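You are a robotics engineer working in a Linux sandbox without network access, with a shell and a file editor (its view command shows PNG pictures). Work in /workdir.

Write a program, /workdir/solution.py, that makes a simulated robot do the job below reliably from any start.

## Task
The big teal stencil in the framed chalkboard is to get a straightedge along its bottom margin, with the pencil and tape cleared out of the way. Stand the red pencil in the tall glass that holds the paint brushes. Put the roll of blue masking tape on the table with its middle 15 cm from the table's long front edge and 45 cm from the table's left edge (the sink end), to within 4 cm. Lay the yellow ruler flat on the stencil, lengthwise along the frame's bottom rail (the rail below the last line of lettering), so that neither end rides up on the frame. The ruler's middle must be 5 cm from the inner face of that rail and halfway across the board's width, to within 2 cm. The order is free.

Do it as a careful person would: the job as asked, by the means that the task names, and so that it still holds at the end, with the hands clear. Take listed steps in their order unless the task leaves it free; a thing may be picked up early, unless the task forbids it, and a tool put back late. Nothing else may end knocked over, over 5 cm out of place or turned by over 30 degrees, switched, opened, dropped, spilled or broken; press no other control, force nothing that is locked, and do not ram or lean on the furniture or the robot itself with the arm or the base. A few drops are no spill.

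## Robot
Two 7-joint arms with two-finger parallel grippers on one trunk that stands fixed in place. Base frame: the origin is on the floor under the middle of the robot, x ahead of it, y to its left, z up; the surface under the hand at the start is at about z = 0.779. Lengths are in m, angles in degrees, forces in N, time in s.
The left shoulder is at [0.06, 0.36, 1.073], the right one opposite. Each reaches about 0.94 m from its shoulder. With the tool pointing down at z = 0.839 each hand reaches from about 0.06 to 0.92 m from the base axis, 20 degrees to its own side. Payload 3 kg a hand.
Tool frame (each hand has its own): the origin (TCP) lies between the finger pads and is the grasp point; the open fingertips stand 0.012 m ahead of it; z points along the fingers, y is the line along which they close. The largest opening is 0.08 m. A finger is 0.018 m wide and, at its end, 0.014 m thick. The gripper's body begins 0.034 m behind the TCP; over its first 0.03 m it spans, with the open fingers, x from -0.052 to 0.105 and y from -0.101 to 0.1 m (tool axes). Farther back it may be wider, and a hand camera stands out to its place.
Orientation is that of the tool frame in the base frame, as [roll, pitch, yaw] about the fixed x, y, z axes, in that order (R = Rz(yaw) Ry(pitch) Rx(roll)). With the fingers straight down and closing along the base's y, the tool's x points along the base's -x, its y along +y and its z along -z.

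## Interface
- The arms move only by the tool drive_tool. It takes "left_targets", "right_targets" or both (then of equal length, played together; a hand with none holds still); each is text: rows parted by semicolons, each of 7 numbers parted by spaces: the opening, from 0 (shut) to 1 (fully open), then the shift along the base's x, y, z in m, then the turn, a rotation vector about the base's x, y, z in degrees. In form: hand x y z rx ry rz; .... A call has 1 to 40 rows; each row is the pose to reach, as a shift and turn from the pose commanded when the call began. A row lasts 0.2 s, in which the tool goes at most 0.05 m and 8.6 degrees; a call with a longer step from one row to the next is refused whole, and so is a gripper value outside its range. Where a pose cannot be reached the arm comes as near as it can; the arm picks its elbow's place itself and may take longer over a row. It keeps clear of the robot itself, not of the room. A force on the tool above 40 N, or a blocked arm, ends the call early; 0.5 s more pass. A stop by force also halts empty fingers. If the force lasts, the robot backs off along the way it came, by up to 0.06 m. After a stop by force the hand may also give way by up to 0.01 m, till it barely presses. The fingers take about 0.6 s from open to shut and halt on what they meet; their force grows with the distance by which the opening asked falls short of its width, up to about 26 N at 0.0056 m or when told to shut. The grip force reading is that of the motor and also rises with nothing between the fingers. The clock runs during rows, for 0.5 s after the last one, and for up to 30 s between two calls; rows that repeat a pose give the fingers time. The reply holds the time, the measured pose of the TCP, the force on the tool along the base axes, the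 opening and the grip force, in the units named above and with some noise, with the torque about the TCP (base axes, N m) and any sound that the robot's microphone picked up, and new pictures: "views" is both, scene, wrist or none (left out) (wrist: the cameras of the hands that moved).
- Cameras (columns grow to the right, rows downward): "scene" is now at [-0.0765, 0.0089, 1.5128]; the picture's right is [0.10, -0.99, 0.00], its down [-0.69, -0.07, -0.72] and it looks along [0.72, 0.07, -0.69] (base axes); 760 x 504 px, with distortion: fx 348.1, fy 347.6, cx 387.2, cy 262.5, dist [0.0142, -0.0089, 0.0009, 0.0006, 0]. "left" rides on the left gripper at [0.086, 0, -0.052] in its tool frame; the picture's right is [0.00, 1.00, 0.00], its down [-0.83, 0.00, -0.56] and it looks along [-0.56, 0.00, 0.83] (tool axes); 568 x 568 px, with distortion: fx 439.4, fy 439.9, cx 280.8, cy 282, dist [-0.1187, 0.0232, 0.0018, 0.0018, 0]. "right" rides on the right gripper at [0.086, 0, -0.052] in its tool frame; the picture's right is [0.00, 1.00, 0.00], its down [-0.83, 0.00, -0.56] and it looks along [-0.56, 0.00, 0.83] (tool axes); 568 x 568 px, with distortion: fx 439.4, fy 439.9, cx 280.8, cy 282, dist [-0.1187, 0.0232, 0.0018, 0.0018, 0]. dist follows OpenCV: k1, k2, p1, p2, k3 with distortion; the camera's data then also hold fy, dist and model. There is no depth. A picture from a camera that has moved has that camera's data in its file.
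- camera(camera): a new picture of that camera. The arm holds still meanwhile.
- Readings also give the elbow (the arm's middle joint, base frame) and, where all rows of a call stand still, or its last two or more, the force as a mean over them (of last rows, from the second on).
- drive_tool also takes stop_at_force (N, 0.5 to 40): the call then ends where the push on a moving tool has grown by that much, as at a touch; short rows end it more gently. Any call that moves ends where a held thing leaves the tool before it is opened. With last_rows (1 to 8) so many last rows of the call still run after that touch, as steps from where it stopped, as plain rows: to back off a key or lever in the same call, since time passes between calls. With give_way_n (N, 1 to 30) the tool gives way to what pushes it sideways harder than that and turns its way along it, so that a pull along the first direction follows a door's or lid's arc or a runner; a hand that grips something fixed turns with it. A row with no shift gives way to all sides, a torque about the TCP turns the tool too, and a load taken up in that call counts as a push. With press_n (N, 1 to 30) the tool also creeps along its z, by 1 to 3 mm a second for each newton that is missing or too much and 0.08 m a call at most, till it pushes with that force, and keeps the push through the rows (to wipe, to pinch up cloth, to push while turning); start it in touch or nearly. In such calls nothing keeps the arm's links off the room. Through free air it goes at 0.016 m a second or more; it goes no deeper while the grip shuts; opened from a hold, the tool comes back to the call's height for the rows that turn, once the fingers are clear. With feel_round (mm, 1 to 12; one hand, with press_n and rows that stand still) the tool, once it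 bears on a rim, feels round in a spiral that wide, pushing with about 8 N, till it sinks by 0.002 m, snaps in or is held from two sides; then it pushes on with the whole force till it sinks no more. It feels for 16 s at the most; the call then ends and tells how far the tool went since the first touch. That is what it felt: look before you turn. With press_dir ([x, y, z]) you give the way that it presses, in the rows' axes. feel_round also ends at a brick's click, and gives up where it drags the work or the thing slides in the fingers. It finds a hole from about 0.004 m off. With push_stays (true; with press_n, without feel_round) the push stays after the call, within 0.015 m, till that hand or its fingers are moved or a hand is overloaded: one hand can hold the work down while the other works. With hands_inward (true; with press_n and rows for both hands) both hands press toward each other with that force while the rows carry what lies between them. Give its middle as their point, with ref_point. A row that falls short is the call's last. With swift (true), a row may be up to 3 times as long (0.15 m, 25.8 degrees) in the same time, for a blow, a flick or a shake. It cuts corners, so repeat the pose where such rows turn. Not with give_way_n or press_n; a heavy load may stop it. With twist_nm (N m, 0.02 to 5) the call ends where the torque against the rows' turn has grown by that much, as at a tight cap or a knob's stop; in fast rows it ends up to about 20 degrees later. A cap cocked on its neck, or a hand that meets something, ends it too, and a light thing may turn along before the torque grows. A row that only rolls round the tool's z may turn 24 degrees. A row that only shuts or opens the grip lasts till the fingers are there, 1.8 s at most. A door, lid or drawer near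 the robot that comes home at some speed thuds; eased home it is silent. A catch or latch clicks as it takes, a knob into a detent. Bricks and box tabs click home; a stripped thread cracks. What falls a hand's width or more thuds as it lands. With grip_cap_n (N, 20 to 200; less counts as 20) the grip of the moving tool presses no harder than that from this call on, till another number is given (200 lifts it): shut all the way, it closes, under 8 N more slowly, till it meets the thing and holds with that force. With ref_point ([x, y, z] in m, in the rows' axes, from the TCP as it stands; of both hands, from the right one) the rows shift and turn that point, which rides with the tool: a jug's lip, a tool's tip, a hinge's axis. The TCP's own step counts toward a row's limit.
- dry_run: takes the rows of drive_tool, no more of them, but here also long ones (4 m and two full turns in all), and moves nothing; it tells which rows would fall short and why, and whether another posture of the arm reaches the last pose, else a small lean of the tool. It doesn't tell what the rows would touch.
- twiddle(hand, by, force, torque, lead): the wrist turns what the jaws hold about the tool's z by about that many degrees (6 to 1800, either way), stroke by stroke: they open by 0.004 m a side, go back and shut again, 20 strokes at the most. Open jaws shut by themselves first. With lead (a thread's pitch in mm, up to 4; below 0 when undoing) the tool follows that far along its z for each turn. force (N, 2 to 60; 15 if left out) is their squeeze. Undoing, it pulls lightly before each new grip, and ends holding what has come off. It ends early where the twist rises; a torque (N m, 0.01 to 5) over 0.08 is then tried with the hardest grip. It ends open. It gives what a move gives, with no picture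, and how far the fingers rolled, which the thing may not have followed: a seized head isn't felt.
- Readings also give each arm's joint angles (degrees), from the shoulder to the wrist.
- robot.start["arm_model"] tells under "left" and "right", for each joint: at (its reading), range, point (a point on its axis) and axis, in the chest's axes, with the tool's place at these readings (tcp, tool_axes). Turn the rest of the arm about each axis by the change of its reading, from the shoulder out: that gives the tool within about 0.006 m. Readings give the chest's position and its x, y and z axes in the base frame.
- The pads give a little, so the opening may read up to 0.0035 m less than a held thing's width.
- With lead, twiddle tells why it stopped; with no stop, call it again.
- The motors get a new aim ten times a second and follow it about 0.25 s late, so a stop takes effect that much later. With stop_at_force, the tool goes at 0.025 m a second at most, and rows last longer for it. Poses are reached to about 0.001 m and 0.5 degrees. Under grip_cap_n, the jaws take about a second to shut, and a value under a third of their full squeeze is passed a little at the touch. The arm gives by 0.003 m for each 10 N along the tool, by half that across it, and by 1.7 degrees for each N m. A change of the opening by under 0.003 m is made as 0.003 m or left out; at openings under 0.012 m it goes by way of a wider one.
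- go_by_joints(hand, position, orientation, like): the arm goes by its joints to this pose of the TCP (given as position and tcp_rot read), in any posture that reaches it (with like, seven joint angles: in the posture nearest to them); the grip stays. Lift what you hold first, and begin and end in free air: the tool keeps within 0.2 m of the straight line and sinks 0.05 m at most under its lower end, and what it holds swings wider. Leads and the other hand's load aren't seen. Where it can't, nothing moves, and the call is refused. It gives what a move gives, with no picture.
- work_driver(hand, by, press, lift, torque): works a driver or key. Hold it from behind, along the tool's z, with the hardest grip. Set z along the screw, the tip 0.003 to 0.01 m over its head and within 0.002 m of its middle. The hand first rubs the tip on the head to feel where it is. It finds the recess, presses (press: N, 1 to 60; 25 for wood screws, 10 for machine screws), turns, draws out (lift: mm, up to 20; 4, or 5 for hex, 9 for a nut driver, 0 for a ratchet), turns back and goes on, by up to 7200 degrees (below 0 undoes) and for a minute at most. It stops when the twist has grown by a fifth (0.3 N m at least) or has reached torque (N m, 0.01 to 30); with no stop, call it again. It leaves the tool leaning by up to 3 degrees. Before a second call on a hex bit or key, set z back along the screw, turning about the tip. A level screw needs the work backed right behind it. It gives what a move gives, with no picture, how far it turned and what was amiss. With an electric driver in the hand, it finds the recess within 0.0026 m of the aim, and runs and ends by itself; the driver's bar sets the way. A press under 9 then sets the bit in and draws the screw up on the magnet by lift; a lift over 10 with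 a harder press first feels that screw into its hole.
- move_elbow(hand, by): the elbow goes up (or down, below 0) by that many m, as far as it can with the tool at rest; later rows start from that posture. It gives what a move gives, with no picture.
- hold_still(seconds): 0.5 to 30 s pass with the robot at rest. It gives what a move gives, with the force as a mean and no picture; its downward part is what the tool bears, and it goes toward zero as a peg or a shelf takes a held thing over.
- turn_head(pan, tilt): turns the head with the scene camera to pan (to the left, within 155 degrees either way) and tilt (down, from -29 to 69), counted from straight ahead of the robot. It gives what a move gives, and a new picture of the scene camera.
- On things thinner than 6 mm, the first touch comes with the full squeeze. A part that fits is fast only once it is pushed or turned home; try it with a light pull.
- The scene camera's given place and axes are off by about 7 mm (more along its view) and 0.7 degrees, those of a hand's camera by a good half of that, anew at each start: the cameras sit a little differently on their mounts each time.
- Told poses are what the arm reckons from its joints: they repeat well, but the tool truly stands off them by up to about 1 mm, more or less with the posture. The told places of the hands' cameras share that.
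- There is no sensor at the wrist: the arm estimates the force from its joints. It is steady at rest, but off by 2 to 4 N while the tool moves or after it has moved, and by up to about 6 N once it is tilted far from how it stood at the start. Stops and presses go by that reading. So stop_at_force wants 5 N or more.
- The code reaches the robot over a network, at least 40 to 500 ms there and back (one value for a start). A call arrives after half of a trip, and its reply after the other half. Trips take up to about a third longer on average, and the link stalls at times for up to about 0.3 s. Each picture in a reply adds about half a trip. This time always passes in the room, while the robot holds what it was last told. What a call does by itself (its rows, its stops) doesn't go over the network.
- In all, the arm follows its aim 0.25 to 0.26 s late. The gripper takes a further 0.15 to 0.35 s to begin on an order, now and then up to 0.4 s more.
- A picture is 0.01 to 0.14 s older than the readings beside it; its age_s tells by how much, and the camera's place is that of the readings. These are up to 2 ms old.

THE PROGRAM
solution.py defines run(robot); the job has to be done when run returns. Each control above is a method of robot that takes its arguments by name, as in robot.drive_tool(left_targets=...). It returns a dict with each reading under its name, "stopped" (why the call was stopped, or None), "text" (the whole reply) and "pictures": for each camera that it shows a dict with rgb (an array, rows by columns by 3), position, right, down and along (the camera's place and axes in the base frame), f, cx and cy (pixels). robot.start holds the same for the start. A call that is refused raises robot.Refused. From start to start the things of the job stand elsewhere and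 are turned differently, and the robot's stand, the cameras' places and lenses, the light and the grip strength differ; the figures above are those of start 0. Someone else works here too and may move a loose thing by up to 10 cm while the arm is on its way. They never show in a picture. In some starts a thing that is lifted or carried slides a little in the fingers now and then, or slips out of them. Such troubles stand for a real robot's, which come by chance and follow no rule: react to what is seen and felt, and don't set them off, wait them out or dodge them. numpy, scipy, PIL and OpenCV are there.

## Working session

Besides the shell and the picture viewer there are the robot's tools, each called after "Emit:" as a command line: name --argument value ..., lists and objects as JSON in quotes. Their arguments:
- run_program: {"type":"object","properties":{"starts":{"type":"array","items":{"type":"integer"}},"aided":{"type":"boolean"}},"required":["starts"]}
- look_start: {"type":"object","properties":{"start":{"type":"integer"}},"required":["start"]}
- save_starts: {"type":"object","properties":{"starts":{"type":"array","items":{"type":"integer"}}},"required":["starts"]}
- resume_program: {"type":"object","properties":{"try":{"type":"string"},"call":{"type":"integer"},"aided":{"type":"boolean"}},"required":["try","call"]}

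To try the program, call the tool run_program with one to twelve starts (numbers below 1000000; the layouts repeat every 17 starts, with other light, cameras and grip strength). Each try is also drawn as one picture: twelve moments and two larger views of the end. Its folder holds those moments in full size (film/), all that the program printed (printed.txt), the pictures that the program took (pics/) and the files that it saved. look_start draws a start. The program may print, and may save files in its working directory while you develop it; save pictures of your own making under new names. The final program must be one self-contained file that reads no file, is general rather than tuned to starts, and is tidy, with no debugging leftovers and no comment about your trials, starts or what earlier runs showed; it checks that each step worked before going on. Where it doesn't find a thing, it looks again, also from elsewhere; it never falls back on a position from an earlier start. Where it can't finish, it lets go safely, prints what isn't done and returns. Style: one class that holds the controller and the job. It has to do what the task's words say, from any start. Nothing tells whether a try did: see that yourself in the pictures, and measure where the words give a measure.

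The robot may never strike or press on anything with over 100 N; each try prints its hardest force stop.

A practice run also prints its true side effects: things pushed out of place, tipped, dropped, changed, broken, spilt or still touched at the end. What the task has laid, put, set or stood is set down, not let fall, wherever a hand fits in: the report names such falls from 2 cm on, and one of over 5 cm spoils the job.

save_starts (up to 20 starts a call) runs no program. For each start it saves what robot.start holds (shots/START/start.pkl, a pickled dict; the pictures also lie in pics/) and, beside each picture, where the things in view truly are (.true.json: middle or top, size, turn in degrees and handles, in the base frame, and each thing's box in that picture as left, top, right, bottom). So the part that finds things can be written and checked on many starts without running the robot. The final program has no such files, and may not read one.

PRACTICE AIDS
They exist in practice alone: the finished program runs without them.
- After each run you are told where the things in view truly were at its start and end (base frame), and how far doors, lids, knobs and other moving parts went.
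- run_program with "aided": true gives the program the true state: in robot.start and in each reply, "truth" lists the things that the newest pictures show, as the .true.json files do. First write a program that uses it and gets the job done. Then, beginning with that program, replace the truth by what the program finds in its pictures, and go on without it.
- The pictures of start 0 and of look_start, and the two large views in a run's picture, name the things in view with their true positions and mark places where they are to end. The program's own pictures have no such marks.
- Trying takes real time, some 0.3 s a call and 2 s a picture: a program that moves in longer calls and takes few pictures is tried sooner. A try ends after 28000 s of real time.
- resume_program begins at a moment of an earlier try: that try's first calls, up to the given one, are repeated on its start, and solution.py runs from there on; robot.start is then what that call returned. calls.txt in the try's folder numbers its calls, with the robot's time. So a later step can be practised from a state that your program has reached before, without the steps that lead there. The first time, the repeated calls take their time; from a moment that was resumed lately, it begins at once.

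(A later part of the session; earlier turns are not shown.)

```bash
cd /workdir; cat -n dev/job.py | sed -n 480,960p
```

```text
   480	            points = self.grid(np.r_[spot[:2], angle], reach + length / 2, reach + 2 * width, cell)
   481	            rgb, shown = self.sample(picture, points, self.face(thing, spot))
   482	            tint = self.tint(rgb, "yellow" if ruler else "red")
   483	            flank = cv2.blur(tint, (2, 1), anchor=(0, 0))
   484	            beside = np.maximum(np.roll(flank, breadth // 2 + 3, 1), np.roll(flank, -breadth // 2 - 2, 1))
   485	            ridge = cv2.blur(tint, (breadth | 1, 1)) - beside
   486	            vote = np.clip(ridge / (0.14 if ruler else 0.2), 0, 1) + np.clip(ridge, 0, 1) - 0.4
   487	            vote[(rgb[..., 0] > 235) & (vote < 0)] = 0
   488	            vote *= cv2.erode(np.uint8(shown), np.ones((1, breadth + 3)))
   489	            score = cv2.blur(np.float32(vote), (1, span), borderType=cv2.BORDER_CONSTANT)
   490	            score -= 0.05 * np.linalg.norm(points - spot[:2], axis=2)
   491	            found.append((score.max(), np.r_[points[self.peak(score)], angle]))
   492	        return max(found, key=lambda pair: pair[0])
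   493	
   494	    def see_pencil_ends(self, picture, paint):
   495	        """The pencil's middle, headed from the eraser to the tip, from the order of colours along it."""
   496	        found = []
   497	        for turn in (0, 180):
   498	            place = self.offset(paint, 0, 0, turn)
   499	            rgb, shown = self.sample(picture, self.grid(place, 0.12, 0.002, 0.001), self.face("pencil", paint))
   500	            red, shown = self.tint(rgb, "red").mean(1), shown.all(1)
   501	            for shift in np.arange(-0.025, 0.025, 0.001):
   502	                run = np.linspace(-0.12, 0.12, len(red)) - shift + self.PENCIL_LENGTH / 2
   503	                bounds = [run < end for end in (0, self.ERASER_END, self.FERRULE_END, self.PAINT_END)]
   504	                expected = np.select(bounds, [0, 0.6, 0, 1], 0) * np.percentile(red * shown, 88)
   505	                found.append((np.sum((red - expected) ** 2 * shown), self.offset(place, shift, 0)))
   506	        return min(found, key=lambda pair: pair[0])[1]
   507	
   508	    def see(self, picture, thing, spot, reach):
   509	        """How surely a thing shows near a spot (1 is sure enough), and its place."""
   510	        if thing in ("tape", "glass"):
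   511	            return (self.see_tape if thing == "tape" else self.see_rim)(picture, spot, reach)
   512	        spot = self.see_bar(picture, thing, spot, reach, np.arange(-180, 0, 4))[1]
   513	        score, place = self.see_bar(picture, thing, spot, 0.03, spot[2] + np.arange(-4, 4.5, 0.5))
   514	        return (score / 0.27, place) if thing == "ruler" else (score / 0.55, self.see_pencil_ends(picture, place))
   515	
   516	    def see_close(self, picture, thing, place):
   517	        """The same for a thing right under the fingers. Only a part shows, and what lies beyond them may glare."""
   518	        if thing == "tape":
   519	            sure, seen = self.see_tape(picture, place, 0.03)
   520	            return sure / 0.7, seen
   521	        picture["clear"][round(picture["cy"] + 0.26 * picture["fy"]):] = 0
   522	        score, seen = self.see_bar(picture, thing, place, 0.03, [place[2]])
   523	        return score / 0.1, np.r_[(self.see_pencil_ends(picture, seen) if thing == "pencil" else seen)[:2], place[2]]
   524	
   525	    def see_free_side(self, picture, glass):
   526	        """The side of the glass that is farthest from the brushes, in a picture from above."""
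   527	        angles = np.arange(0, 360, 3)
   528	        points = glass[:2] + np.arange(0.017, 0.0285, 0.001)[:, None, None] * self.heading(angles)
   529	        colour = np.log(self.sample(picture, points, self.RIM_Z)[0] + 15)
   530	        odd = np.linalg.norm(colour - ndimage.median_filter(colour, (1, 21, 1), mode="wrap"), axis=2)
   531	        return angles[ndimage.gaussian_filter1d(np.minimum(odd, 0.4).mean(0) ** 2, 15, mode="wrap").argmin()]
   532	
   533	    def see_eraser(self, picture, glass):
   534	        """Whether the pencil's pink eraser stands over the glass, in a picture from above."""
   535	        points = self.grid(glass, 0.06, 0.06, 0.001)
   536	        rgb = self.sample(picture, points, self.RIM_Z)[0]
   537	        radius = np.linalg.norm(points - glass[:2], axis=2)
   538	        r, g, b = np.moveaxis(rgb / np.percentile(rgb[radius > 0.034], 60, axis=0), -1, 0)
   539	        pink = cv2.erode(np.minimum(r, b) - g, cv2.getStructuringElement(cv2.MORPH_ELLIPSE, (5, 5)))
   540	        return pink[radius < 0.055].max() > 0.04
   541	
   542	    # ---------------------------------------------------------------- finding
   543	
   544	    def calibrate(self, hand, stencil):
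   545	        """Find how a hand's camera sits on its mount: from every side, the lettering must fall on the same spots."""
   546	        self.mount.pop(hand, None)
   547	        views = [self.look(hand, self.offset(stencil, -0.1, across * self.SIDE[hand]), self.STENCIL_Z, yaw)
   548	                 for across, yaw in ((0.14, 20), (-0.03, 0), (0.05, -70))]
   549	        features = []
   550	        for picture in filter(None, views):
   551	            marks, looks = cv2.SIFT_create().detectAndCompute(picture["rgb"][..., 1].copy(), picture["clear"])
   552	            lens = np.array([[picture["f"], 0, picture["cx"]], [0, picture["fy"], picture["cy"]], [0, 0, 1]])
   553	            rays = cv2.undistortPoints(cv2.KeyPoint_convert(marks), lens, np.array(picture["dist"], float))[:, 0]
   554	            features.append((picture, np.c_[rays, np.ones(len(rays))], looks))
   555	
   556	        def land(picture, rays, mount):
   557	            picture = self.remount(picture, mount)
   558	            origin, rays = picture["position"], rays @ picture["axes"]
   559	            return origin[:2] + rays[:, :2] * (self.STENCIL_Z - origin[2]) / rays[:, 2:]
   560	
   561	        pairs = []
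   562	        for (one, rays_one, looks_one), (two, rays_two, looks_two) in itertools.combinations(features, 2):
   563	            matches = cv2.BFMatcher(crossCheck=True).match(looks_one, looks_two)
   564	            rays_one, rays_two = rays_one[[m.queryIdx for m in matches]], rays_two[[m.trainIdx for m in matches]]
   565	            a, b = land(one, rays_one, np.zeros(6)), land(two, rays_two, np.zeros(6))
   566	            good = (np.linalg.norm(a - b, axis=1) < 0.03) & (np.abs(self.relative(stencil, a)) < [0.12, 0.2]).all(1)
   567	            pairs.append((one, rays_one[good], two, rays_two[good]))
   568	        if sum(len(pair[1]) for pair in pairs) < 40:
   569	            raise RuntimeError(f"the {hand} camera shows too little of the lettering")
   570	
   571	        def gaps(mount):
   572	            return np.concatenate([land(one, a, mount) - land(two, b, mount) for one, a, two, b in pairs]) / 0.001
   573	
   574	        mount = np.zeros(6)
   575	        for spread in (10, 5, 3, 2, 1, 0.7, 0.7):
   576	            trust = 1 / (1 + np.sum(gaps(mount) ** 2, axis=1, keepdims=True) / spread ** 2)
   577	            mount = least_squares(lambda m: np.r_[(gaps(m) * trust).ravel(), m / 0.003], mount, x_scale=0.005).x
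   578	        if np.mean(np.linalg.norm(gaps(mount), axis=1) < 1.5) < 0.4:
   579	            raise RuntimeError(f"the {hand} camera's views of the lettering do not agree")
   580	        self.mount[hand] = mount
   581	
   582	    def find_frame(self):
   583	        stencil = next((seen for seen in map(self.see_stencil, self.overviews()) if seen is not None), None)
   584	        if stencil is None:
   585	            raise RuntimeError("the stencil was not found")
   586	        for hand in ("right", "left"):
   587	            self.calibrate(hand, stencil)
   588	        for along, across in ((-0.08, 0), (-0.12, 0.03), (-0.04, -0.03)):
   589	            picture = self.look("left", self.offset(stencil, along, across), self.STENCIL_Z, 0, self.CLEAR_Z + 0.07)
   590	            seen = picture and self.see_frame(picture, stencil)
   591	            if seen:
   592	                self.frame, self.half_width = seen
   593	                self.place.update(tape=stencil, pencil=stencil)
   594	                return
   595	        raise RuntimeError("the frame's rails were not found")
   596	
   597	    def find_corner(self):
   598	        for spot in np.array([(x, y) for x in (0.35, 0.25, 0.5) for y in (0.62, 0.45, 0.78)]):
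   599	            picture = self.look("left", spot, self.TABLE_Z, 0, self.CLEAR_Z + 0.07)
   600	            self.corner = picture and self.see_corner(picture, spot)
   601	            if self.corner is not None:
   602	                return
   603	        raise RuntimeError("the table's front left corner was not found")
   604	
   605	    def leads(self, thing):
   606	        """Spots to look for a thing at: where it was last, what the head makes out, then all over the table."""
   607	        last = self.place.get(thing)
   608	        if last is not None:
   609	            yield last
   610	        spots = [self.offset(self.corner, x, -y) for x in (0.08, 0.28, 0.48, 0.68) for y in np.arange(0.15, 1.5, 0.22)]
   611	        picture = next(self.overviews())
   612	        guesses = [self.see_brushes(picture, spot, 0.11) if thing == "glass" else self.see(picture, thing, spot, 0.11)
   613	                   for spot in spots]
   614	        guesses.sort(key=lambda pair: -pair[0])
   615	        yield from (place for sure, place in guesses[:5] if sure > 0.4)
   616	        yield from sorted(spots, key=lambda spot: self.apart(spot, guesses[0][1] if last is None else last))
   617	
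   618	    def home_in(self, thing, spot, yaw, height):
   619	        """Follow what looks like a thing till a hand's camera is right above it; None if it is not the thing."""
   620	        for _ in range(5):
   621	            picture = self.look(self.hands_for(thing, spot)[0], spot, self.face(thing, spot), yaw, height)
   622	            sure, place = self.see(picture, thing, spot, 0.25) if picture else (0, None)
   623	            if sure < 0.7 or thing == "pencil" and self.apart(place, self.place["glass"]) < 0.03:
   624	                return None
   625	            if self.apart(place, spot) < 0.015:
   626	                return (place, picture) if sure >= 1 else None
   627	            spot = place
   628	        return None
   629	
   630	    def locate(self, thing):
   631	        """A thing's place and a picture of it from above. A search that fails is repeated from elsewhere."""
   632	        for yaw, height in ((0, self.CLEAR_Z), (-40, self.CLEAR_Z + 0.05)):
   633	            searched = []
   634	            for spot in self.leads(thing):
   635	                if all(self.apart(spot, other) > 0.08 for other in searched):
   636	                    searched.append(spot)
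   637	                    found = self.home_in(thing, spot, yaw, height)
   638	                    if found:
   639	                        self.place[thing] = found[0]
   640	                        return found
   641	        raise LookupError(f"the {thing} was not found")
   642	
   643	    # ---------------------------------------------------------------- taking and setting down
   644	
   645	    def grips(self, thing, place):
   646	        """The ways to take a thing, the best first. If it leans: a bar at its low end, a ring where it is upright."""
   647	        leans = self.leans(thing, place)
   648	        if thing == "tape":
   649	            grips = [np.r_[side * self.TAPE_WALL_RADIUS * self.heading(yaw + 90), yaw]
   650	                     for yaw in sorted(range(-150, 181, 30), key=abs) for side in (-1, 1)]
   651	            if leans:
   652	                level = self.rail_gap(place[:2]) + 0.005
   653	                grips.sort(key=lambda grip: abs(self.rail_gap(self.offset(place, *grip)[:2]) - level) // 0.015)
   654	            return grips
   655	        shifts = (0, -0.03, 0.03, -0.06, 0.06) + ((-0.09, 0.09, -0.12, 0.12) if thing == "ruler" else ())
   656	        if leans:
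   657	            points = self.outline(thing, place).reshape(-1, 2)
   658	            gaps = self.rail_gap(points)
   659	            prop = np.sign(self.relative(place, points[gaps < max(gaps.min(), 0) + 0.002].mean(0))[0])
   660	            shifts = sorted((shift for shift in shifts if shift * prop <= 0), key=abs, reverse=True)
   661	        return [np.array([shift, 0, yaw]) for shift in shifts for yaw in (0, 180)]
   662	
   663	    def glass_gap(self, thing, place, grip):
   664	        """The room between the glass and a hand that points down, and between the glass and the thing it holds."""
   665	        glass = self.place["glass"][:2]
   666	        hand = self.box_gap(self.relative(self.offset(place, *grip), glass), (-0.115, -0.105), (0.07, 0.105))
   667	        return hand - self.BRUSH_RADIUS, self.gap(thing, place, glass) - self.BRUSH_RADIUS
   668	
   669	    def has_room(self, thing, place, grip):
   670	        """Whether the open fingers fit between the rails and the tape there."""
   671	        fingers = self.grid(self.offset(place, *grip), 0.01, self.OPENING[thing] / 2 + self.FINGER_DEPTH, 0.001)
   672	        clear_of_tape = thing == "tape" or self.gap("tape", self.place["tape"], fingers).min() > 0
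   673	        return clear_of_tape and self.rail_gap(fingers).min() > 0.001
   674	
   675	    def choose_hand(self, thing, grips, *places):
   676	        """The first hand and grip that keep clear of the glass at all the places and reach them; None if none do."""
   677	        grips = [grip for grip in grips if all(self.glass_gap(thing, place, grip)[0] > 0.005 for place in places)]
   678	        for grip, hand in itertools.product(grips, self.hands_for(thing, places[0])):
   679	            way = [self.pose_at(hand, self.offset(place, *grip), self.TABLE_Z + self.FINGERTIP) for place in places]
   680	            if self.stays_bent(hand, *way):
   681	                self.use(hand)
   682	                if self.can_reach(hand, self.at_height(way[0], self.CLEAR_Z), *way):
   683	                    return hand, grip
   684	        return None
   685	
   686	    def approach(self, hand, spot, opening, height):
   687	        """Come down from above to hover over a spot. Gives the pose at which the fingertips would touch there."""
   688	        pose = self.pose_at(hand, spot, self.surface(spot) + self.FINGERTIP)
   689	        self.opening[hand] = opening
   690	        for z in (self.CLEAR_Z, pose[2] + height):
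   691	            self.move(hand, self.at_height(pose, z))
   692	        return pose
   693	
   694	    def take(self, hand, thing, place, grip, lift_to=CARRY_Z):
   695	        """Take a thing, if a close look shows it still where it was, and lift it."""
   696	        leans = self.leans(thing, place)
   697	        pose = self.approach(hand, self.offset(place, *grip), self.OPENING[thing], 0.09 if leans else 0.05)
   698	        if not leans:
   699	            sure, seen = self.see_close(self.shoot(hand), thing, place)
   700	            if sure < 1 or self.apart(seen, place) > 0.008:
   701	                raise RuntimeError(f"the {thing} has moved")
   702	            pose[:2] += seen[:2] - place[:2]
   703	
   704	        floor = pose[2]
   705	        touch = self.lower(hand, self.at_height(pose, floor + 0.006), floor + (0.004 if thing == "tape" else -0.006))
   706	        self.laid.discard(thing)
   707	        self.misses[thing] += 1
   708	        if touch is not None and touch > floor + 0.012 and not leans:
   709	            raise RuntimeError(f"something is in the way of the fingers at the {thing}")
   710	        if thing != "ruler":
   711	            self.ease_off(hand, max(self.pose[hand][2] + 0.0006, floor + 0.001))
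   712	        self.set_fingers(hand, self.HELD_WIDTH[thing][0] - 0.003)
   713	        if not self.holds(hand, thing):
   714	            self.let_go(hand, thing)
   715	            raise RuntimeError(f"the fingers missed the {thing}")
   716	        self.held, self.taken_from = (hand, thing), self.pose[hand]
   717	        self.misses[thing] = self.opening[hand] = 0
   718	        self.move_up(hand, self.pose[hand][2] + lift_to - floor, step=0.025)
   719	
   720	    def carry(self, hand, thing, place, goal, grip):
   721	        """Carry a thing squarely across the bottom rail and clear of the corners, round the glass or else over it."""
   722	        least = min(0.02, *self.glass_gap(thing, place, grip), *self.glass_gap(thing, goal, grip)) - 0.002
   723	        inner = max(place, goal, key=lambda end: self.inset(end[:2]))
   724	        lane = np.clip(inner[1], *(self.frame[1] + np.array([-1, 1]) * (self.half_width - 0.11)))
   725	        z = self.pose[hand][2]
   726	        routes = [[place, np.r_[place[0], y, goal[2]], np.r_[goal[0], y, goal[2]], goal]
   727	                  for y in lane + np.array([0, 0.06, -0.06, 0.12, -0.12, 0.2, -0.2])]
   728	        if (self.inset(place[:2]) > 0) == (self.inset(goal[:2]) > 0):
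   729	            routes.insert(0, [place, goal])
   730	        for corners in routes:
   731	            between = np.concatenate([np.linspace(a, b, 30) for a, b in zip(corners, corners[1:])])
   732	            way = [self.pose_at(hand, self.offset(corner, *grip), z) for corner in corners[1:]]
   733	            if thing == "tape" and self.inset(between[-30:, :2]).max() < -0.12:
   734	                way[-1][2] = min(z, self.TABLE_Z + 0.045)
   735	            if all(min(self.glass_gap(thing, at, grip)) > least for at in between) and self.can_reach(hand, *way):
   736	                return self.move(hand, *way)
   737	        self.rise(hand)
   738	        self.move(hand, self.at_height(way[-1], self.CLEAR_Z))
   739	        self.move_up(hand, z)
   740	
   741	    def set_down(self):
   742	        """Lower the held thing till it rests, let it go and rise."""
   743	        hand, thing = self.held
   744	        pose = self.pose[hand]
   745	        floor = self.surface(pose) + self.FINGERTIP
   746	        self.lower(hand, self.at_height(pose, floor + 0.008), floor - 0.006)
   747	        self.let_go(hand, thing)
   748	        self.move_up(hand, self.CARRY_Z, step=0.025)
   749	
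   750	    def draw_clear(self, thing, place):
   751	        """With the shut fingertips on a thing, draw it away from a rail that leaves the fingers no room."""
   752	        ways = self.frame[2] + np.arange(0, 360, 90)
   753	        away = ways[self.rail_gap(place[:2] + 0.07 * self.heading(ways)).argmax()]
   754	        gap = self.rail_gap(place[:2] + 0.03 * self.heading(away)) - 0.03
   755	        start, end = (place + np.r_[max(0, clear - gap) * self.heading(away), 0] for clear in (0.012, 0.075))
   756	        shifts = (0,) if thing == "tape" else (0, -0.03, 0.03, -0.06, 0.06)
   757	        grips = [np.array([shift, 0, away - place[2] + turn]) for shift in shifts for turn in (0, 180)]
   758	        choice = self.choose_hand(thing, grips, start, end)
   759	        if not choice or gap > 0.06:
   760	            raise RuntimeError(f"there is no way to take hold of the {thing}")
   761	        hand, grip = choice
   762	        pose = self.approach(hand, self.offset(start, *grip), 0, 0.07)
   763	        self.laid.discard(thing)
   764	        touch = self.lower(hand, self.at_height(pose, pose[2] + 0.009), pose[2] - 0.003)
   765	        if touch is not None and touch > pose[2] + 0.002:
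   766	            self.move(hand, np.r_[self.offset(end, *grip)[:2], touch, pose[3:]], step=0.006, press=True)
   767	        self.move_up(hand, self.CARRY_Z + 0.02, step=0.025)
   768	
   769	    def transfer(self, thing, place, goal):
   770	        """Bring a thing to a goal. Tells whether it is well laid there: it lay flat when taken and never slipped."""
   771	        grips = [grip for grip in self.grips(thing, place)
   772	                 if self.has_room(thing, place, grip) and self.has_room(thing, goal, grip)]
   773	        choice = self.choose_hand(thing, grips[self.misses[thing]:], place, goal)
   774	        if not choice:
   775	            self.misses[thing] = 0
   776	            self.draw_clear(thing, place)
   777	            return False
   778	        hand, grip = choice
   779	        near = np.linalg.norm(self.outline(thing, place) - self.outline(thing, goal), axis=-1).max() < 0.06
   780	        flat = not self.leans(thing, place)
   781	        level = flat and thing == "ruler" and abs(grip[0]) < 0.05
   782	        height = self.surface(place) + 0.045 if flat and near else self.SKIM_Z if level else self.CARRY_Z
   783	        self.take(hand, thing, place, grip, height)
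   784	        self.carry(hand, thing, place, goal, grip)
   785	        self.place[thing] = goal
   786	        self.set_down()
   787	        return flat
   788	
   789	    def clear_hands(self):
   790	        """Put what is still held back where it was taken, and bring both hands to rest."""
   791	        for _ in range(3):
   792	            try:
   793	                if self.held:
   794	                    hand, thing = self.held
   795	                    self.rise(hand)
   796	                    self.move(hand, *(self.at_height(self.taken_from, z) for z in (self.CLEAR_Z, self.CARRY_Z)))
   797	                    self.place[thing] = np.r_[self.taken_from[:2], 0]
   798	                    self.set_down()
   799	                for hand in sorted(self.SIDE, key=lambda hand: self.pose[hand][2]):
   800	                    self.park(hand)
   801	                return
   802	            except self.setbacks:
   803	                continue
   804	
   805	    # ---------------------------------------------------------------- the pencil and the glass
   806	
   807	    def glass_way(self, hand, glass, free, yaw):
   808	        """The poses to look into the glass from, to hang the pencil over its free side and to stand it in."""
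   809	        spot = self.offset(np.r_[glass[:2] + 0.013 * self.heading(free), yaw], 0.009, 0)
   810	        view = self.view_pose(hand, np.r_[glass[:2], yaw], self.RIM_Z, self.CLEAR_Z + 0.04, 30)
   811	        over = np.r_[spot[:2], self.OVER_BRUSHES_Z, view[3], 90]
   812	        return view, over, self.at_height(over, self.FLOOR_Z + self.PENCIL_LENGTH / 2 - self.FERRULE_GRIP[0])
   813	
   814	    def choose_side(self, hand, glass, free):
   815	        """The side from which a level hand reaches the glass, as near to the free side as can be."""
   816	        for turn in sorted(range(-80, 81, 8), key=abs):
   817	            view, over, standing = self.glass_way(hand, glass, free, free + turn)
   818	            upright = np.r_[view[:4], 0]
   819	            if self.can_reach(hand, upright, view, over, standing):
   820	                return free + turn
   821	        raise RuntimeError("the hand cannot reach the free side of the glass")
   822	
   823	    def insert_pencil(self, hand, glass, free):
   824	        """With the pencil held by its ferrule: check the glass again, turn the hand level and stand the pencil in."""
   825	        self.rise(hand)
   826	        for _ in range(3):
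   827	            yaw = self.choose_side(hand, glass, free)
   828	            view = self.glass_way(hand, glass, free, yaw)[0]
   829	            self.move(hand, np.r_[view[:4], 0], view)
   830	            picture = self.shoot(hand)
   831	            sure, seen = self.see(picture, "glass", glass, 0.15)
   832	            if sure < 1:
   833	                raise RuntimeError("the glass is not where it was")
   834	            moved, glass = self.apart(seen, glass), seen
   835	            self.place["glass"] = glass
   836	            if moved < 0.008:
   837	                break
   838	        else:
   839	            raise RuntimeError("the glass keeps moving")
   840	
   841	        view, over, standing = self.glass_way(hand, glass, free, yaw)
   842	        self.move(hand, over, self.at_height(over, self.CLEAR_Z))
   843	        try:
   844	            touch = self.lower(hand, self.at_height(standing, standing[2] + 0.012), self.RIM_Z + 0.011)
   845	            if touch is None or touch > standing[2] + 0.018:
   846	                raise RuntimeError("the pencil did not come down on the floor of the glass")
   847	            self.held, self.place["pencil"] = None, glass
   848	            self.set_fingers(hand, 0.016)
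   849	        finally:
   850	            self.move_up(hand, self.CLEAR_Z, step=0.02)
   851	            self.move(hand, over, np.r_[view[:4], 0])
   852	
   853	    # ---------------------------------------------------------------- the job
   854	
   855	    def do_tape(self):
   856	        """Tell whether the tape lies at its goal; if not, lay it there, or aside while the ruler is in the way."""
   857	        place, _ = self.locate("tape")
   858	        goal = np.r_[self.offset(self.corner, self.TAPE_FROM_FRONT, -self.TAPE_FROM_LEFT)[:2], 0]
   859	        if self.apart(place, goal) < self.TAPE_WITHIN and "tape" in self.laid:
   860	            return True
   861	        while self.gap("ruler", self.place["ruler"], goal[:2]) < self.TAPE_RADIUS + 0.01:
   862	            goal = goal + [0, 0.02, 0]
   863	        if self.apart(place, goal) < self.TAPE_WITHIN and "tape" in self.laid:
   864	            raise LookupError("the ruler lies where the tape is to go")
   865	        if self.transfer("tape", place, goal):
   866	            self.laid.add("tape")
   867	        return False
   868	
   869	    def do_pencil(self):
   870	        """Tell whether the pencil stands in the glass; if not, stand it there, or first lay it more handily."""
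   871	        glass, picture = self.locate("glass")
   872	        shows = self.see_eraser(picture, glass)
   873	        if shows and "pencil" in self.laid:
   874	            return True
   875	        try:
   876	            place, _ = self.locate("pencil")
   877	        except LookupError:
   878	            if not shows or self.apart(self.place["pencil"], glass) > 0.15:
   879	                raise
   880	            self.laid.add("pencil")
   881	            return True
   882	        free = self.see_free_side(picture, glass)
   883	        handy = self.has_room("pencil", place, self.FERRULE_GRIP) and not self.leans("pencil", place)
   884	        choice = handy and self.misses["pencil"] < 2 and self.choose_hand("pencil", [self.FERRULE_GRIP], place)
   885	        if choice and choice[0] == self.hands_for("glass", glass)[0]:
   886	            self.take(choice[0], "pencil", place, self.FERRULE_GRIP)
   887	            self.insert_pencil(choice[0], glass, free)
   888	            self.laid.add("pencil")
   889	        else:
   890	            self.transfer("pencil", place, self.offset(self.frame, 0.09, -0.12, -60))
   891	        return False
   892	
   893	    def do_ruler(self):
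   894	        """Tell whether the ruler has been laid along the rail as asked; if not, lay it there."""
   895	        place, _ = self.locate("ruler")
   896	        goal = self.offset(self.frame, self.RULER_FROM_RAIL, 0, -90)
   897	        skew = self.wrap(place[2] - goal[2], 180)
   898	        if self.apart(place, goal) < self.RULER_WITHIN and abs(skew) < self.RULER_SKEW and "ruler" in self.laid:
   899	            return True
   900	        for other in ("tape", "pencil"):
   901	            at = self.place[other]
   902	            if self.inset(at[:2]) > 0 and self.gap(other, at, self.outline("ruler", goal)).min() < 0.005:
   903	                raise LookupError(f"the {other} lies where the ruler is to go")
   904	        place[2] = goal[2] + skew
   905	        if self.transfer("ruler", place, self.offset(goal, 0, self.FINGER_ROOM)):
   906	            self.laid.add("ruler")
   907	        return False
   908	
   909	    def survey(self):
   910	        if self.frame is None:
   911	            self.find_frame()
   912	        if self.corner is None:
   913	            self.find_corner()
   914	        for thing in ("ruler", "glass"):
   915	            self.locate(thing)
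   916	        return True
   917	
   918	    def repeat(self, step):
   919	        """Repeat a step till it finds itself done. Gives why it is not done (or None) and the number of repeats."""
   920	        why = None
   921	        for repeats in range(12):
   922	            try:
   923	                if step():
   924	                    return None, repeats
   925	                why = "it did not end where it should"
   926	            except LookupError as missing:
   927	                return str(missing), repeats
   928	            except self.setbacks as setback:
   929	                why = str(setback)
   930	                self.clear_hands()
   931	        return why, repeats
   932	
   933	    def run(self):
   934	        steps = {"the tape is not in its place": self.do_tape,
   935	                 "the pencil does not stand in the glass": self.do_pencil,
   936	                 "the ruler does not lie along the rail": self.do_ruler}
   937	        undone = dict.fromkeys(steps, self.repeat(self.survey)[0])
   938	        if not any(undone.values()):
   939	            for _ in range(3):
   940	                results = {name: self.repeat(step) for name, step in steps.items()}
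   941	                undone = {name: why for name, (why, _) in results.items()}
   942	                if not any(repeats for _, repeats in results.values()):
   943	                    break
   944	        self.clear_hands()
   945	        for name, why in undone.items():
   946	            if why:
   947	                print(f"Not done: {name}, as {why}.")
   948	
   949	
   950	def run(robot):
   951	    Job(robot).run()
```

```bash
cd /workdir; cat dev/cl.sh; cat dev/build.sh; ls; ls runs 2>/dev/null | tail -5; dev/cl.sh 019_start113 135 175 | cut -c1-260
```

```text
#!/bin/bash
# cl.sh run from to : compact log without the travel at height
grep -v 'dry:' /workdir/runs/$1/log.txt | awk -v a=$2 -v b=$3 '/^#/{n=substr($1,2)+0} n>=a&&n<=b' | sed 's/; the commanded pose[^F]*//; s/stopped in row/row/; s/(\(left\|right\) hand)//; s/\[ *-\?[0-9]\+ \+-\?[0-9]\+ \+-\?[0-9]\+ \+-\?[0-9]\+ \+-\?[0-9]\+ \+-\?[0-9]\+ \+-\?[0-9]\+\]//' | grep -v 'see glass\|see_free\|picture\|>> lower\|1\.[01][0-9]* *\]  F [^r]*$' | cut -c1-150
#!/bin/bash
# build.sh "dict(tape=1)" seed
cd /workdir; cat dev/job.py dev/hook.py | sed "s/^_DROPS = {}; _SEED = 0/_DROPS = ${1:-dict()}; _SEED = ${2:-0}/" > solution.py; python -c "import solution" && rm -f log.txt && echo built
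dev
pics
runs
shots
solution.py
start0
019_start141
019_start158
019_start175
019_start192
019_start209
>> see ruler reach 0.25 sure 2.60 [  0.34    -0.2877 -84.5   ] err [-1.  -1.7] ang -85.0
>> choose_hand ('right', array([  0,   0, 180]))
#140 203.0 r [ 0.3397 -0.2879  0.8408]  F [-0.7, 0.3, 0.6] w 0.0446  
>> see_close ruler reach 0 sure 3.27 [  0.34    -0.2877 -84.5   ] err [-1.  -1.7] ang -85.0
#142 205.5 r [ 0.341  -0.2878  0.8094]  F [-1.6, 1.3, 1.4] w 0.0446  
SETBACK do_ruler RuntimeError('the right hand fell short of its aim') t 205.5
>> see ruler reach 0.25 sure 2.87 [  0.34    -0.2877 -85.    ] err [-1.  -1.7] ang -85.0
>> choose_hand ('right', array([  0,   0, 180]))
#151 219.8 r [ 0.34   -0.2881  0.8419]  F [-1.1, 0.9, 0.8] w 0.0446  
>> see_close ruler reach 0 sure 3.30 [  0.34    -0.2877 -85.    ] err [-1.  -1.7] ang -85.0
#153 222.4 r [ 0.3407 -0.2879  0.8104]  F [-0.6, 0.6, -0.1] w 0.0446  
SETBACK do_ruler RuntimeError('the right hand fell short of its aim') t 222.4
>> see ruler reach 0.25 sure 2.71 [  0.34    -0.2877 -85.    ] err [-1.  -1.7] ang -85.0
>> choose_hand ('right', array([-0.03,  0.  ,  0.  ]))
#163 236.7 r [ 0.337  -0.2578  0.8415]  F [-1.6, -0.2, 1.8] w 0.0446  
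>> see_close ruler reach 0 sure 3.13 [  0.34    -0.2877 -85.    ] err [-1.  -1.7] ang -85.0
#165 239.8 r [ 0.3376 -0.2575  0.7964]  F [-0.9, 0.9, 1.0] w 0.0446  
#166 241.7 r [ 0.3376 -0.258   0.7915] row 7 : TOUCHF [-0.3, 1.3, 2.6] w 0.0448  
#167 243.2 r [ 0.3375 -0.2577  0.7915]  F [-0.7, 0.5, 1.3] w 0.0329  
#168 244.4 r [ 0.3369 -0.2586  0.8489]  F [-0.3, 2.0, -1.9] w 0.0329  rel [-0.0286  0.0005  0.0109] -85.0 0
#170 253.1 r [ 0.3396 -0.1127  0.848 ]  F [-1.1, -0.6, -0.7] w 0.0329  rel [-0.0283 -0.0001  0.0111] -167.0 0
#171 262.1 r [ 0.5185 -0.0725  0.8489]  F [-0.7, 0.3, -0.1] w 0.0329  rel [-0.0285 -0.0007  0.0109] 70.0 0
#172 267.5 r [ 0.6601 -0.0726  0.849 ]  F [-1.2, 0.6, 1.6] w 0.0329  rel [-0.0284 -0.0003  0.0109] -90.0 0
#173 270.0 r [ 0.6602 -0.0728  0.8094]  F [-0.7, 0.5, 1.4] w 0.0329  rel [-0.0282 -0.0003  0.0113] -90.0 0
#174 272.7 r [ 0.6602 -0.0725  0.8014] row 10 : TOUCHF [-1.3, 0.9, 1.8] w 0.0329  rel [-0.0285 -0.0002  0.0114] -90.0 0
#175 273.5 r [ 0.6603 -0.0725  0.8022]  F [-0.4, 1.1, 0.6] w 0.0329  rel [-0.0285 -0.0004  0.0112] -90.0 0
```

```bash
cd /workdir; grep -A1 -E '^#(13[89]|14[0-2]|15[0-3]|16[2-9]|17[0-2]) ' runs/019_start113/log.txt | cut -c1-260; cat dev/hook.py | head -90
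```

```text
#139 201.1 r [ 0.34   -0.288   1.0992]  F [1.1, 0.3, 0.1] w 0.0446 [ 45 -55 -25 156 -20  78 -61] 
#140 203.0 r [ 0.3397 -0.2879  0.8408]  F [-0.7, 0.3, 0.6] w 0.0446 [ 56 -14 -53 174 -37  18 -56] 
#141 picture 26 right
>> see_close ruler reach 0 sure 3.27 [  0.34    -0.2877 -84.5   ] err [-1.  -1.7] ang -85.0
#142 205.5 r [ 0.341  -0.2878  0.8094]  F [-1.6, 1.3, 1.4] w 0.0446 [ 97  -2 -90 174 -23   7 -65] 
SETBACK do_ruler RuntimeError('the right hand fell short of its aim') t 205.5
--
#150 217.8 r [ 0.3398 -0.2884  1.0982]  F [0.1, 0.8, 1.5] w 0.0446 [ 52 -58 -30 156 -26  80 -55] 
#151 219.8 r [ 0.34   -0.2881  0.8419]  F [-1.1, 0.9, 0.8] w 0.0446 [ 60 -16 -60 173 -42  20 -53] 
#152 picture 28 right
>> see_close ruler reach 0 sure 3.30 [  0.34    -0.2877 -85.    ] err [-1.  -1.7] ang -85.0
#153 222.4 r [ 0.3407 -0.2879  0.8104]  F [-0.6, 0.6, -0.1] w 0.0446 [ 93  -3 -87 174 -26   7 -64] 
SETBACK do_ruler RuntimeError('the right hand fell short of its aim') t 222.4
--
#162 234.5 r [ 0.3379 -0.2585  1.099 ]  F [-0.3, 1.3, 0.2] w 0.0446 [ 15 -49   4 156   3  72 102] 
#163 236.7 r [ 0.337  -0.2578  0.8415]  F [-1.6, -0.2, 1.8] w 0.0446 [-13 -12  42 174  28  17  87] 
#164 picture 30 right
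>> see_close ruler reach 0 sure 3.13 [  0.34    -0.2877 -85.    ] err [-1.  -1.7] ang -85.0
#165 239.8 r [ 0.3376 -0.2575  0.7964]  F [-0.9, 0.9, 1.0] w 0.0446 [  0   4  14 172 -18   3 118] 
#166 241.7 r [ 0.3376 -0.258   0.7915] stopped in row 7 (right hand): TOUCH; the commanded pose now lies on the row's l F [-0.3, 1.3, 2.6] w 0.0448 [  8   6   7 172 -18   2 118] 
>> lower 0.7915
#167 243.2 r [ 0.3375 -0.2577  0.7915]  F [-0.7, 0.5, 1.3] w 0.0329 [  8   6   7 172 -18   2 118] 
#168 244.4 r [ 0.3369 -0.2586  0.8489]  F [-0.3, 2.0, -1.9] w 0.0329 [ -8 -14  37 174  26  19  88] rel [-0.0286  0.0005  0.0109] -85.0 0
#170 253.1 r [ 0.3396 -0.1127  0.848 ]  F [-1.1, -0.6, -0.7] w 0.0329 [  27    0   15  161    1   20 -152] rel [-0.0283 -0.0001  0.0111] -167.0 0
#171 262.1 r [ 0.5185 -0.0725  0.8489]  F [-0.7, 0.3, -0.1] w 0.0329 [ 13  21  19 129 -13  32 -28] rel [-0.0285 -0.0007  0.0109] 70.0 0
#172 267.5 r [ 0.6601 -0.0726  0.849 ]  F [-1.2, 0.6, 1.6] w 0.0329 [ 36  37 -12 101  10  43 109] rel [-0.0284 -0.0003  0.0109] -90.0 0
#173 270.0 r [ 0.6602 -0.0728  0.8094]  F [-0.7, 0.5, 1.4] w 0.0329 [ 35  41 -11  99  11  40 108] rel [-0.0282 -0.0003  0.0113] -90.0 0


# ======== development hook (logging only) ========
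import pickle as _pk, time as _tm
_LOG = open('log.txt', 'w')
np.set_printoptions(precision=4, suppress=True, linewidth=250)
def _log(*a): print(*a, file=_LOG, flush=True)
_NAME = {'tape': 'masking tape', 'glass': 'tall glass', 'pencil': 'pencil', 'ruler': 'ruler'}
_DROPS = {}; _SEED = 0; _SPREAD = dict(tape=.05, pencil=.035, ruler=.04)
class _Proxy:
    def __init__(s, r):
        s.r = r; s.start = r.start; s.Refused = r.Refused; s.truth = {}; s.n = 0; s.job = None; s.seen = set(); s.t = 0; s.npic = 0; s.last_held = {}
        s.note(r.start); s.rng = np.random.default_rng(int(abs(r.start['left_position'][0] + r.start['right_position'][1]) * 1e7) + _SEED)
    def note(s, rep):
        s.t = rep.get('time_s', s.t)
        T = rep.get('truth') or []
        held = s.job and s.job.held and _NAME[s.job.held[1]]
        if held: s.last_held[held] = s.t
        for t in T:
            n = t['name']
            if n in s.truth and n in (*_NAME.values(), 'screen transfer') and n != held and np.linalg.norm(np.subtract(t['centre'], s.truth[n]['centre'])) > .004:
                _log('   MOVED' if s.t - s.last_held.get(n, -99) > 6 else '   now', n, s.truth[n]['centre'], '->', t['centre'], t.get('yaw'), t.get('tilt'), 't', s.t)
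            s.truth[n] = t
        s.seen = {t['name'] for t in T}
    def maybe_drop(s, f, kw):
        "test of the recovery: let go of the thing as it passes the bottom rail"
        j = s.job
        if not j.held or not _DROPS.get(j.held[1]): return f(**kw)
        hand, thing = j.held; rows = [np.array(r.split(), float) for r in kw[hand + '_targets'].split(';')]
        c = np.array(s.truth[_NAME[thing]]['centre']); u = j.frame[0] - .0075 + s.rng.uniform(-1, 1) * _SPREAD[thing]
        xs = np.array([c[0]] + [c[0] + r[1] for r in rows])
        up = thing == 'pencil' and rows[-1][3] > .15 and s.rng.random() < .4
        if not up and ((xs[0] - u) * (xs[-1] - u) > 0 or abs(xs[-1] - xs[0]) < .05): return f(**kw)
        k = int(s.rng.integers(2, len(rows))) if up else int(np.argmax((xs - u) * (xs[0] - u) <= 0)); _DROPS[thing] -= 1
        rows = [r.copy() for r in (rows + [rows[-1]] * 3)[:k + 2]]
        if not up and s.rng.random() < .5:
            prev = rows[k - 2] if k > 1 else rows[0] * 0
            stop = prev + (rows[k - 1] - prev) * (u - xs[k - 1]) / (xs[k] - xs[k - 1]); stop[0] = 0
            rows = rows[:k - 1] + [stop.copy() for _ in range(4)]; k += 1
        for r in rows[k - 1:]: r[0] = j.OPENING[thing] / .08
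        f(**{hand + '_targets': ';'.join(' '.join(f'{v:.5f}' for v in r) for r in rows)}); s.n += 2
        s.r.drive_tool(**{hand + '_targets': f'{j.OPENING[thing] / .08} 0 0 .04 0 0 0'})
        rep = s.r.drive_tool(**{hand + '_targets': '0 0 0 0 0 0 0;0 0 0 0 0 0 0'}); s.note(rep); t = s.truth[_NAME[thing]]
        _log('DROP', thing, f'at {u - j.frame[0]:.3f} -> inward {t["centre"][0] - j.frame[0]:.3f} across {t["centre"][1] - j.frame[1]:.3f} z', t['centre'][2], t['yaw'], t['tilt'], '#', s.n)
        return rep
    def __getattr__(s, name):
        f = getattr(s.r, name)
        def call(**kw):
            s.n += 1
            try: rep = s.maybe_drop(f, kw) if name == 'drive_tool' else f(**kw)
            except s.Refused as e:
                _log('REFUSED', name, e); raise
            s.note(rep)
            if name == 'drive_tool':
                h = 'left' if 'left_targets' in kw else 'right'; x = ''
                if s.job.held and _NAME[s.job.held[1]] in s.seen:
                    t = s.truth[_NAME[s.job.held[1]]]; R = Rotation.from_euler('xyz', rep[h + '_tcp_rot'], degrees=True).as_matrix()
                    x = f"rel {R.T @ (np.array(t['centre']) - rep[h + '_position'])} {t['yaw']} {t['tilt']}"
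                snd = [rep[k] for k in rep if 'sound' in k]
                _log(f"#{s.n} {rep['time_s']:.1f}", h[0], np.array(rep[h + '_position']), (rep['stopped'] or '').replace('the force on the tool changed by as much as was asked', 'TOUCH')[:80], 'F', rep[h + '_contact_force'], 'w', rep[h + '_grip_width'], np.round(rep[h + '_joint angles']).astype(int), x, *snd)
            if name == 'dry_run' and 'fall short' in rep['text']: _log('   dry:', rep['text'][:160].replace('\n', ' '))
            if name == 'go_by_joints': _log(f'#{s.n} JOINTS', kw['hand'], rep[kw['hand'] + '_position'], rep[kw['hand'] + '_tcp_rot'], np.round(rep[kw['hand'] + '_joint angles']).astype(int), rep['stopped'])
            if name == 'camera':
                s.npic += 1; _log(f'#{s.n} picture', s.npic, kw['camera'])
            return rep
        return call
def _trace(name, show):
    f = getattr(Job, name)
    def g(self, *a, **k):
        t0 = _tm.time()
        try: out = f(self, *a, **k)
        except Exception as e:
            if name.startswith('do_') or name == 'survey': _log('SETBACK', name, repr(e), 't', self.robot.t)
            raise
        txt = show(self, out, *a)
        if txt is not None: _log('>>', name, txt)
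        return out
    setattr(Job, name, g)
def _see(j, out, pic, thing, spot, reach):
    if reach == .11: return None
    t = j.robot.truth.get(_NAME[thing]); e = ''
    if t: e = f"err {np.round((out[1][:2] - t['centre'][:2]) * 1000, 1)} ang {t['yaw']}"
    return f'{thing} reach {reach} sure {out[0]:.2f} {out[1]} {e}'
for _n, _s in dict(see=_see, see_close=lambda j, o, p, t, s: _see(j, o, p, t, s, 0), see_frame=lambda j, o, *a: str(o), see_corner=lambda j, o, *a: str(o), see_stencil=lambda j, o, *a: str(o), see_free_side=lambda j, o, *a: o, see_eraser=lambda j, o, *a: o,
                   calibrate=lambda j, o, h, *a: f'{h} {j.mount[h] * 1000}', choose_hand=lambda j, o, *a: str(o), draw_clear=lambda j, o, t, p: t, choose_side=lambda j, o, h, g, f: f'{o} free {f} off {o - f}', lower=lambda j, o, *a: str(o),
                   do_tape=lambda j, o: o, do_pencil=lambda j, o: o, do_ruler=lambda j, o: o, survey=lambda j, o: o).items(): _trace(_n, _s)
def run(robot):
    p = _Proxy(robot); j = Job(p); p.job = j; t0 = _tm.time()
    j.run()
    _pk.dump(dict(mount=j.mount, frame=j.frame, half=j.half_width, corner=j.corner, place=j.place, truth=p.truth), open('end.pkl', 'wb'))
```

```bash
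cd /workdir; grep -h "SETBACK" runs/01[4-9]_*/log.txt | sed 's/ t [0-9.]*$//' | sort | uniq -c | sort -rn | head -30
```

```text
     36 SETBACK do_pencil RuntimeError('there is no way to take hold of the pencil')
     25 SETBACK do_pencil RuntimeError('the pencil slipped out of the fingers')
     23 SETBACK do_ruler RuntimeError('the ruler slipped out of the fingers')
      5 SETBACK do_ruler RuntimeError('the fingers missed the ruler')
      4 SETBACK do_tape RuntimeError('the tape slipped out of the fingers')
      4 SETBACK do_pencil LookupError('the pencil was not found')
      3 SETBACK do_ruler RuntimeError('the ruler has moved')
      2 SETBACK survey LookupError('the glass was not found')
      2 SETBACK do_ruler RuntimeError('the right hand fell short of its aim')
      2 SETBACK do_ruler LookupError('the pencil lies where the ruler is to go')
```

```bash
cd /workdir; grep -c "no way to take hold" runs/01[4-9]_*/log.txt | grep -v ':0'; grep -l "pencil was not found\|pencil lies where" runs/01[4-9]_*/log.txt; diff dev/job_v5.py dev/job.py
```

```text
runs/015_start12/log.txt:1
runs/015_start14/log.txt:35
runs/015_start10/log.txt
runs/015_start13/log.txt
539c539
<         pink = cv2.erode((np.minimum(r, b) - g) * (g > 0.5), cv2.getStructuringElement(cv2.MORPH_ELLIPSE, (5, 5)))
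---
>         pink = cv2.erode(np.minimum(r, b) - g, cv2.getStructuringElement(cv2.MORPH_ELLIPSE, (5, 5)))
```

```bash
cd /workdir; grep -n "DROP\|SETBACK\|draw_clear\|choose_hand\|see pencil" runs/015_start14/log.txt | head -20 | cut -c1-200; cat runs/015_start14/printed.txt | head; grep -c DROP runs/01[3-7]_*/log.txt | grep -v ':0' | tr '\n' ' '
```

```text
44:>> choose_hand ('left', array([-0.   , -0.047,  0.   ]))
74:>> see pencil reach 0.25 sure 1.39 [  0.6813  -0.1182 -70.5   ] err [0.3 1.8] ang -70.0
77:>> see pencil reach 0.25 sure 1.36 [  0.6805  -0.1191 -70.5   ] err [-0.5  0.9] ang -70.0
78:>> choose_hand ('right', array([-0.069,  0.   ,  0.   ]))
90:DROP pencil at -0.008 -> inward -0.028 across -0.183 z 0.784 -90.0 18 # 97
92:SETBACK do_pencil RuntimeError('the pencil slipped out of the fingers') t 130.1
100:>> see pencil reach 0.25 sure -0.13 [  0.801    0.0284 -92.    ] err [222.  261.4] ang -90.0
104:>> see pencil reach 0.25 sure 1.34 [  0.5799  -0.2302 -90.    ] err [0.9 2.8] ang -90.0
107:>> see pencil reach 0.25 sure 1.39 [  0.5797  -0.2317 -90.    ] err [0.7 1.3] ang -90.0
108:>> choose_hand None
109:>> choose_hand None
110:SETBACK do_pencil RuntimeError('there is no way to take hold of the pencil') t 152.7
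118:>> see pencil reach 0.25 sure 1.39 [  0.5798  -0.2323 -89.5   ] err [0.8 0.7] ang -90.0
119:>> choose_hand None
120:>> choose_hand None
121:SETBACK do_pencil RuntimeError('there is no way to take hold of the pencil') t 161.4
129:>> see pencil reach 0.25 sure 1.38 [  0.5791  -0.2319 -90.    ] err [0.1 1.1] ang -90.0
130:>> choose_hand None
131:>> choose_hand None
132:SETBACK do_pencil RuntimeError('there is no way to take hold of the pencil') t 171.9
Not done: the pencil does not stand in the glass, as there is no way to take hold of the pencil.
runs/015_start0/log.txt:2 runs/015_start10/log.txt:2 runs/015_start12/log.txt:2 runs/015_start13/log.txt:1 runs/015_start14/log.txt:2 runs/015_start15/log.txt:2 runs/015_start16/log.txt:2 runs/015_start2/log.txt:2 runs/015_start4/log.txt:2 runs/015_start6/log.txt:2 runs/015_start8/log.txt:2 runs/015_start9/log.txt:2 
```

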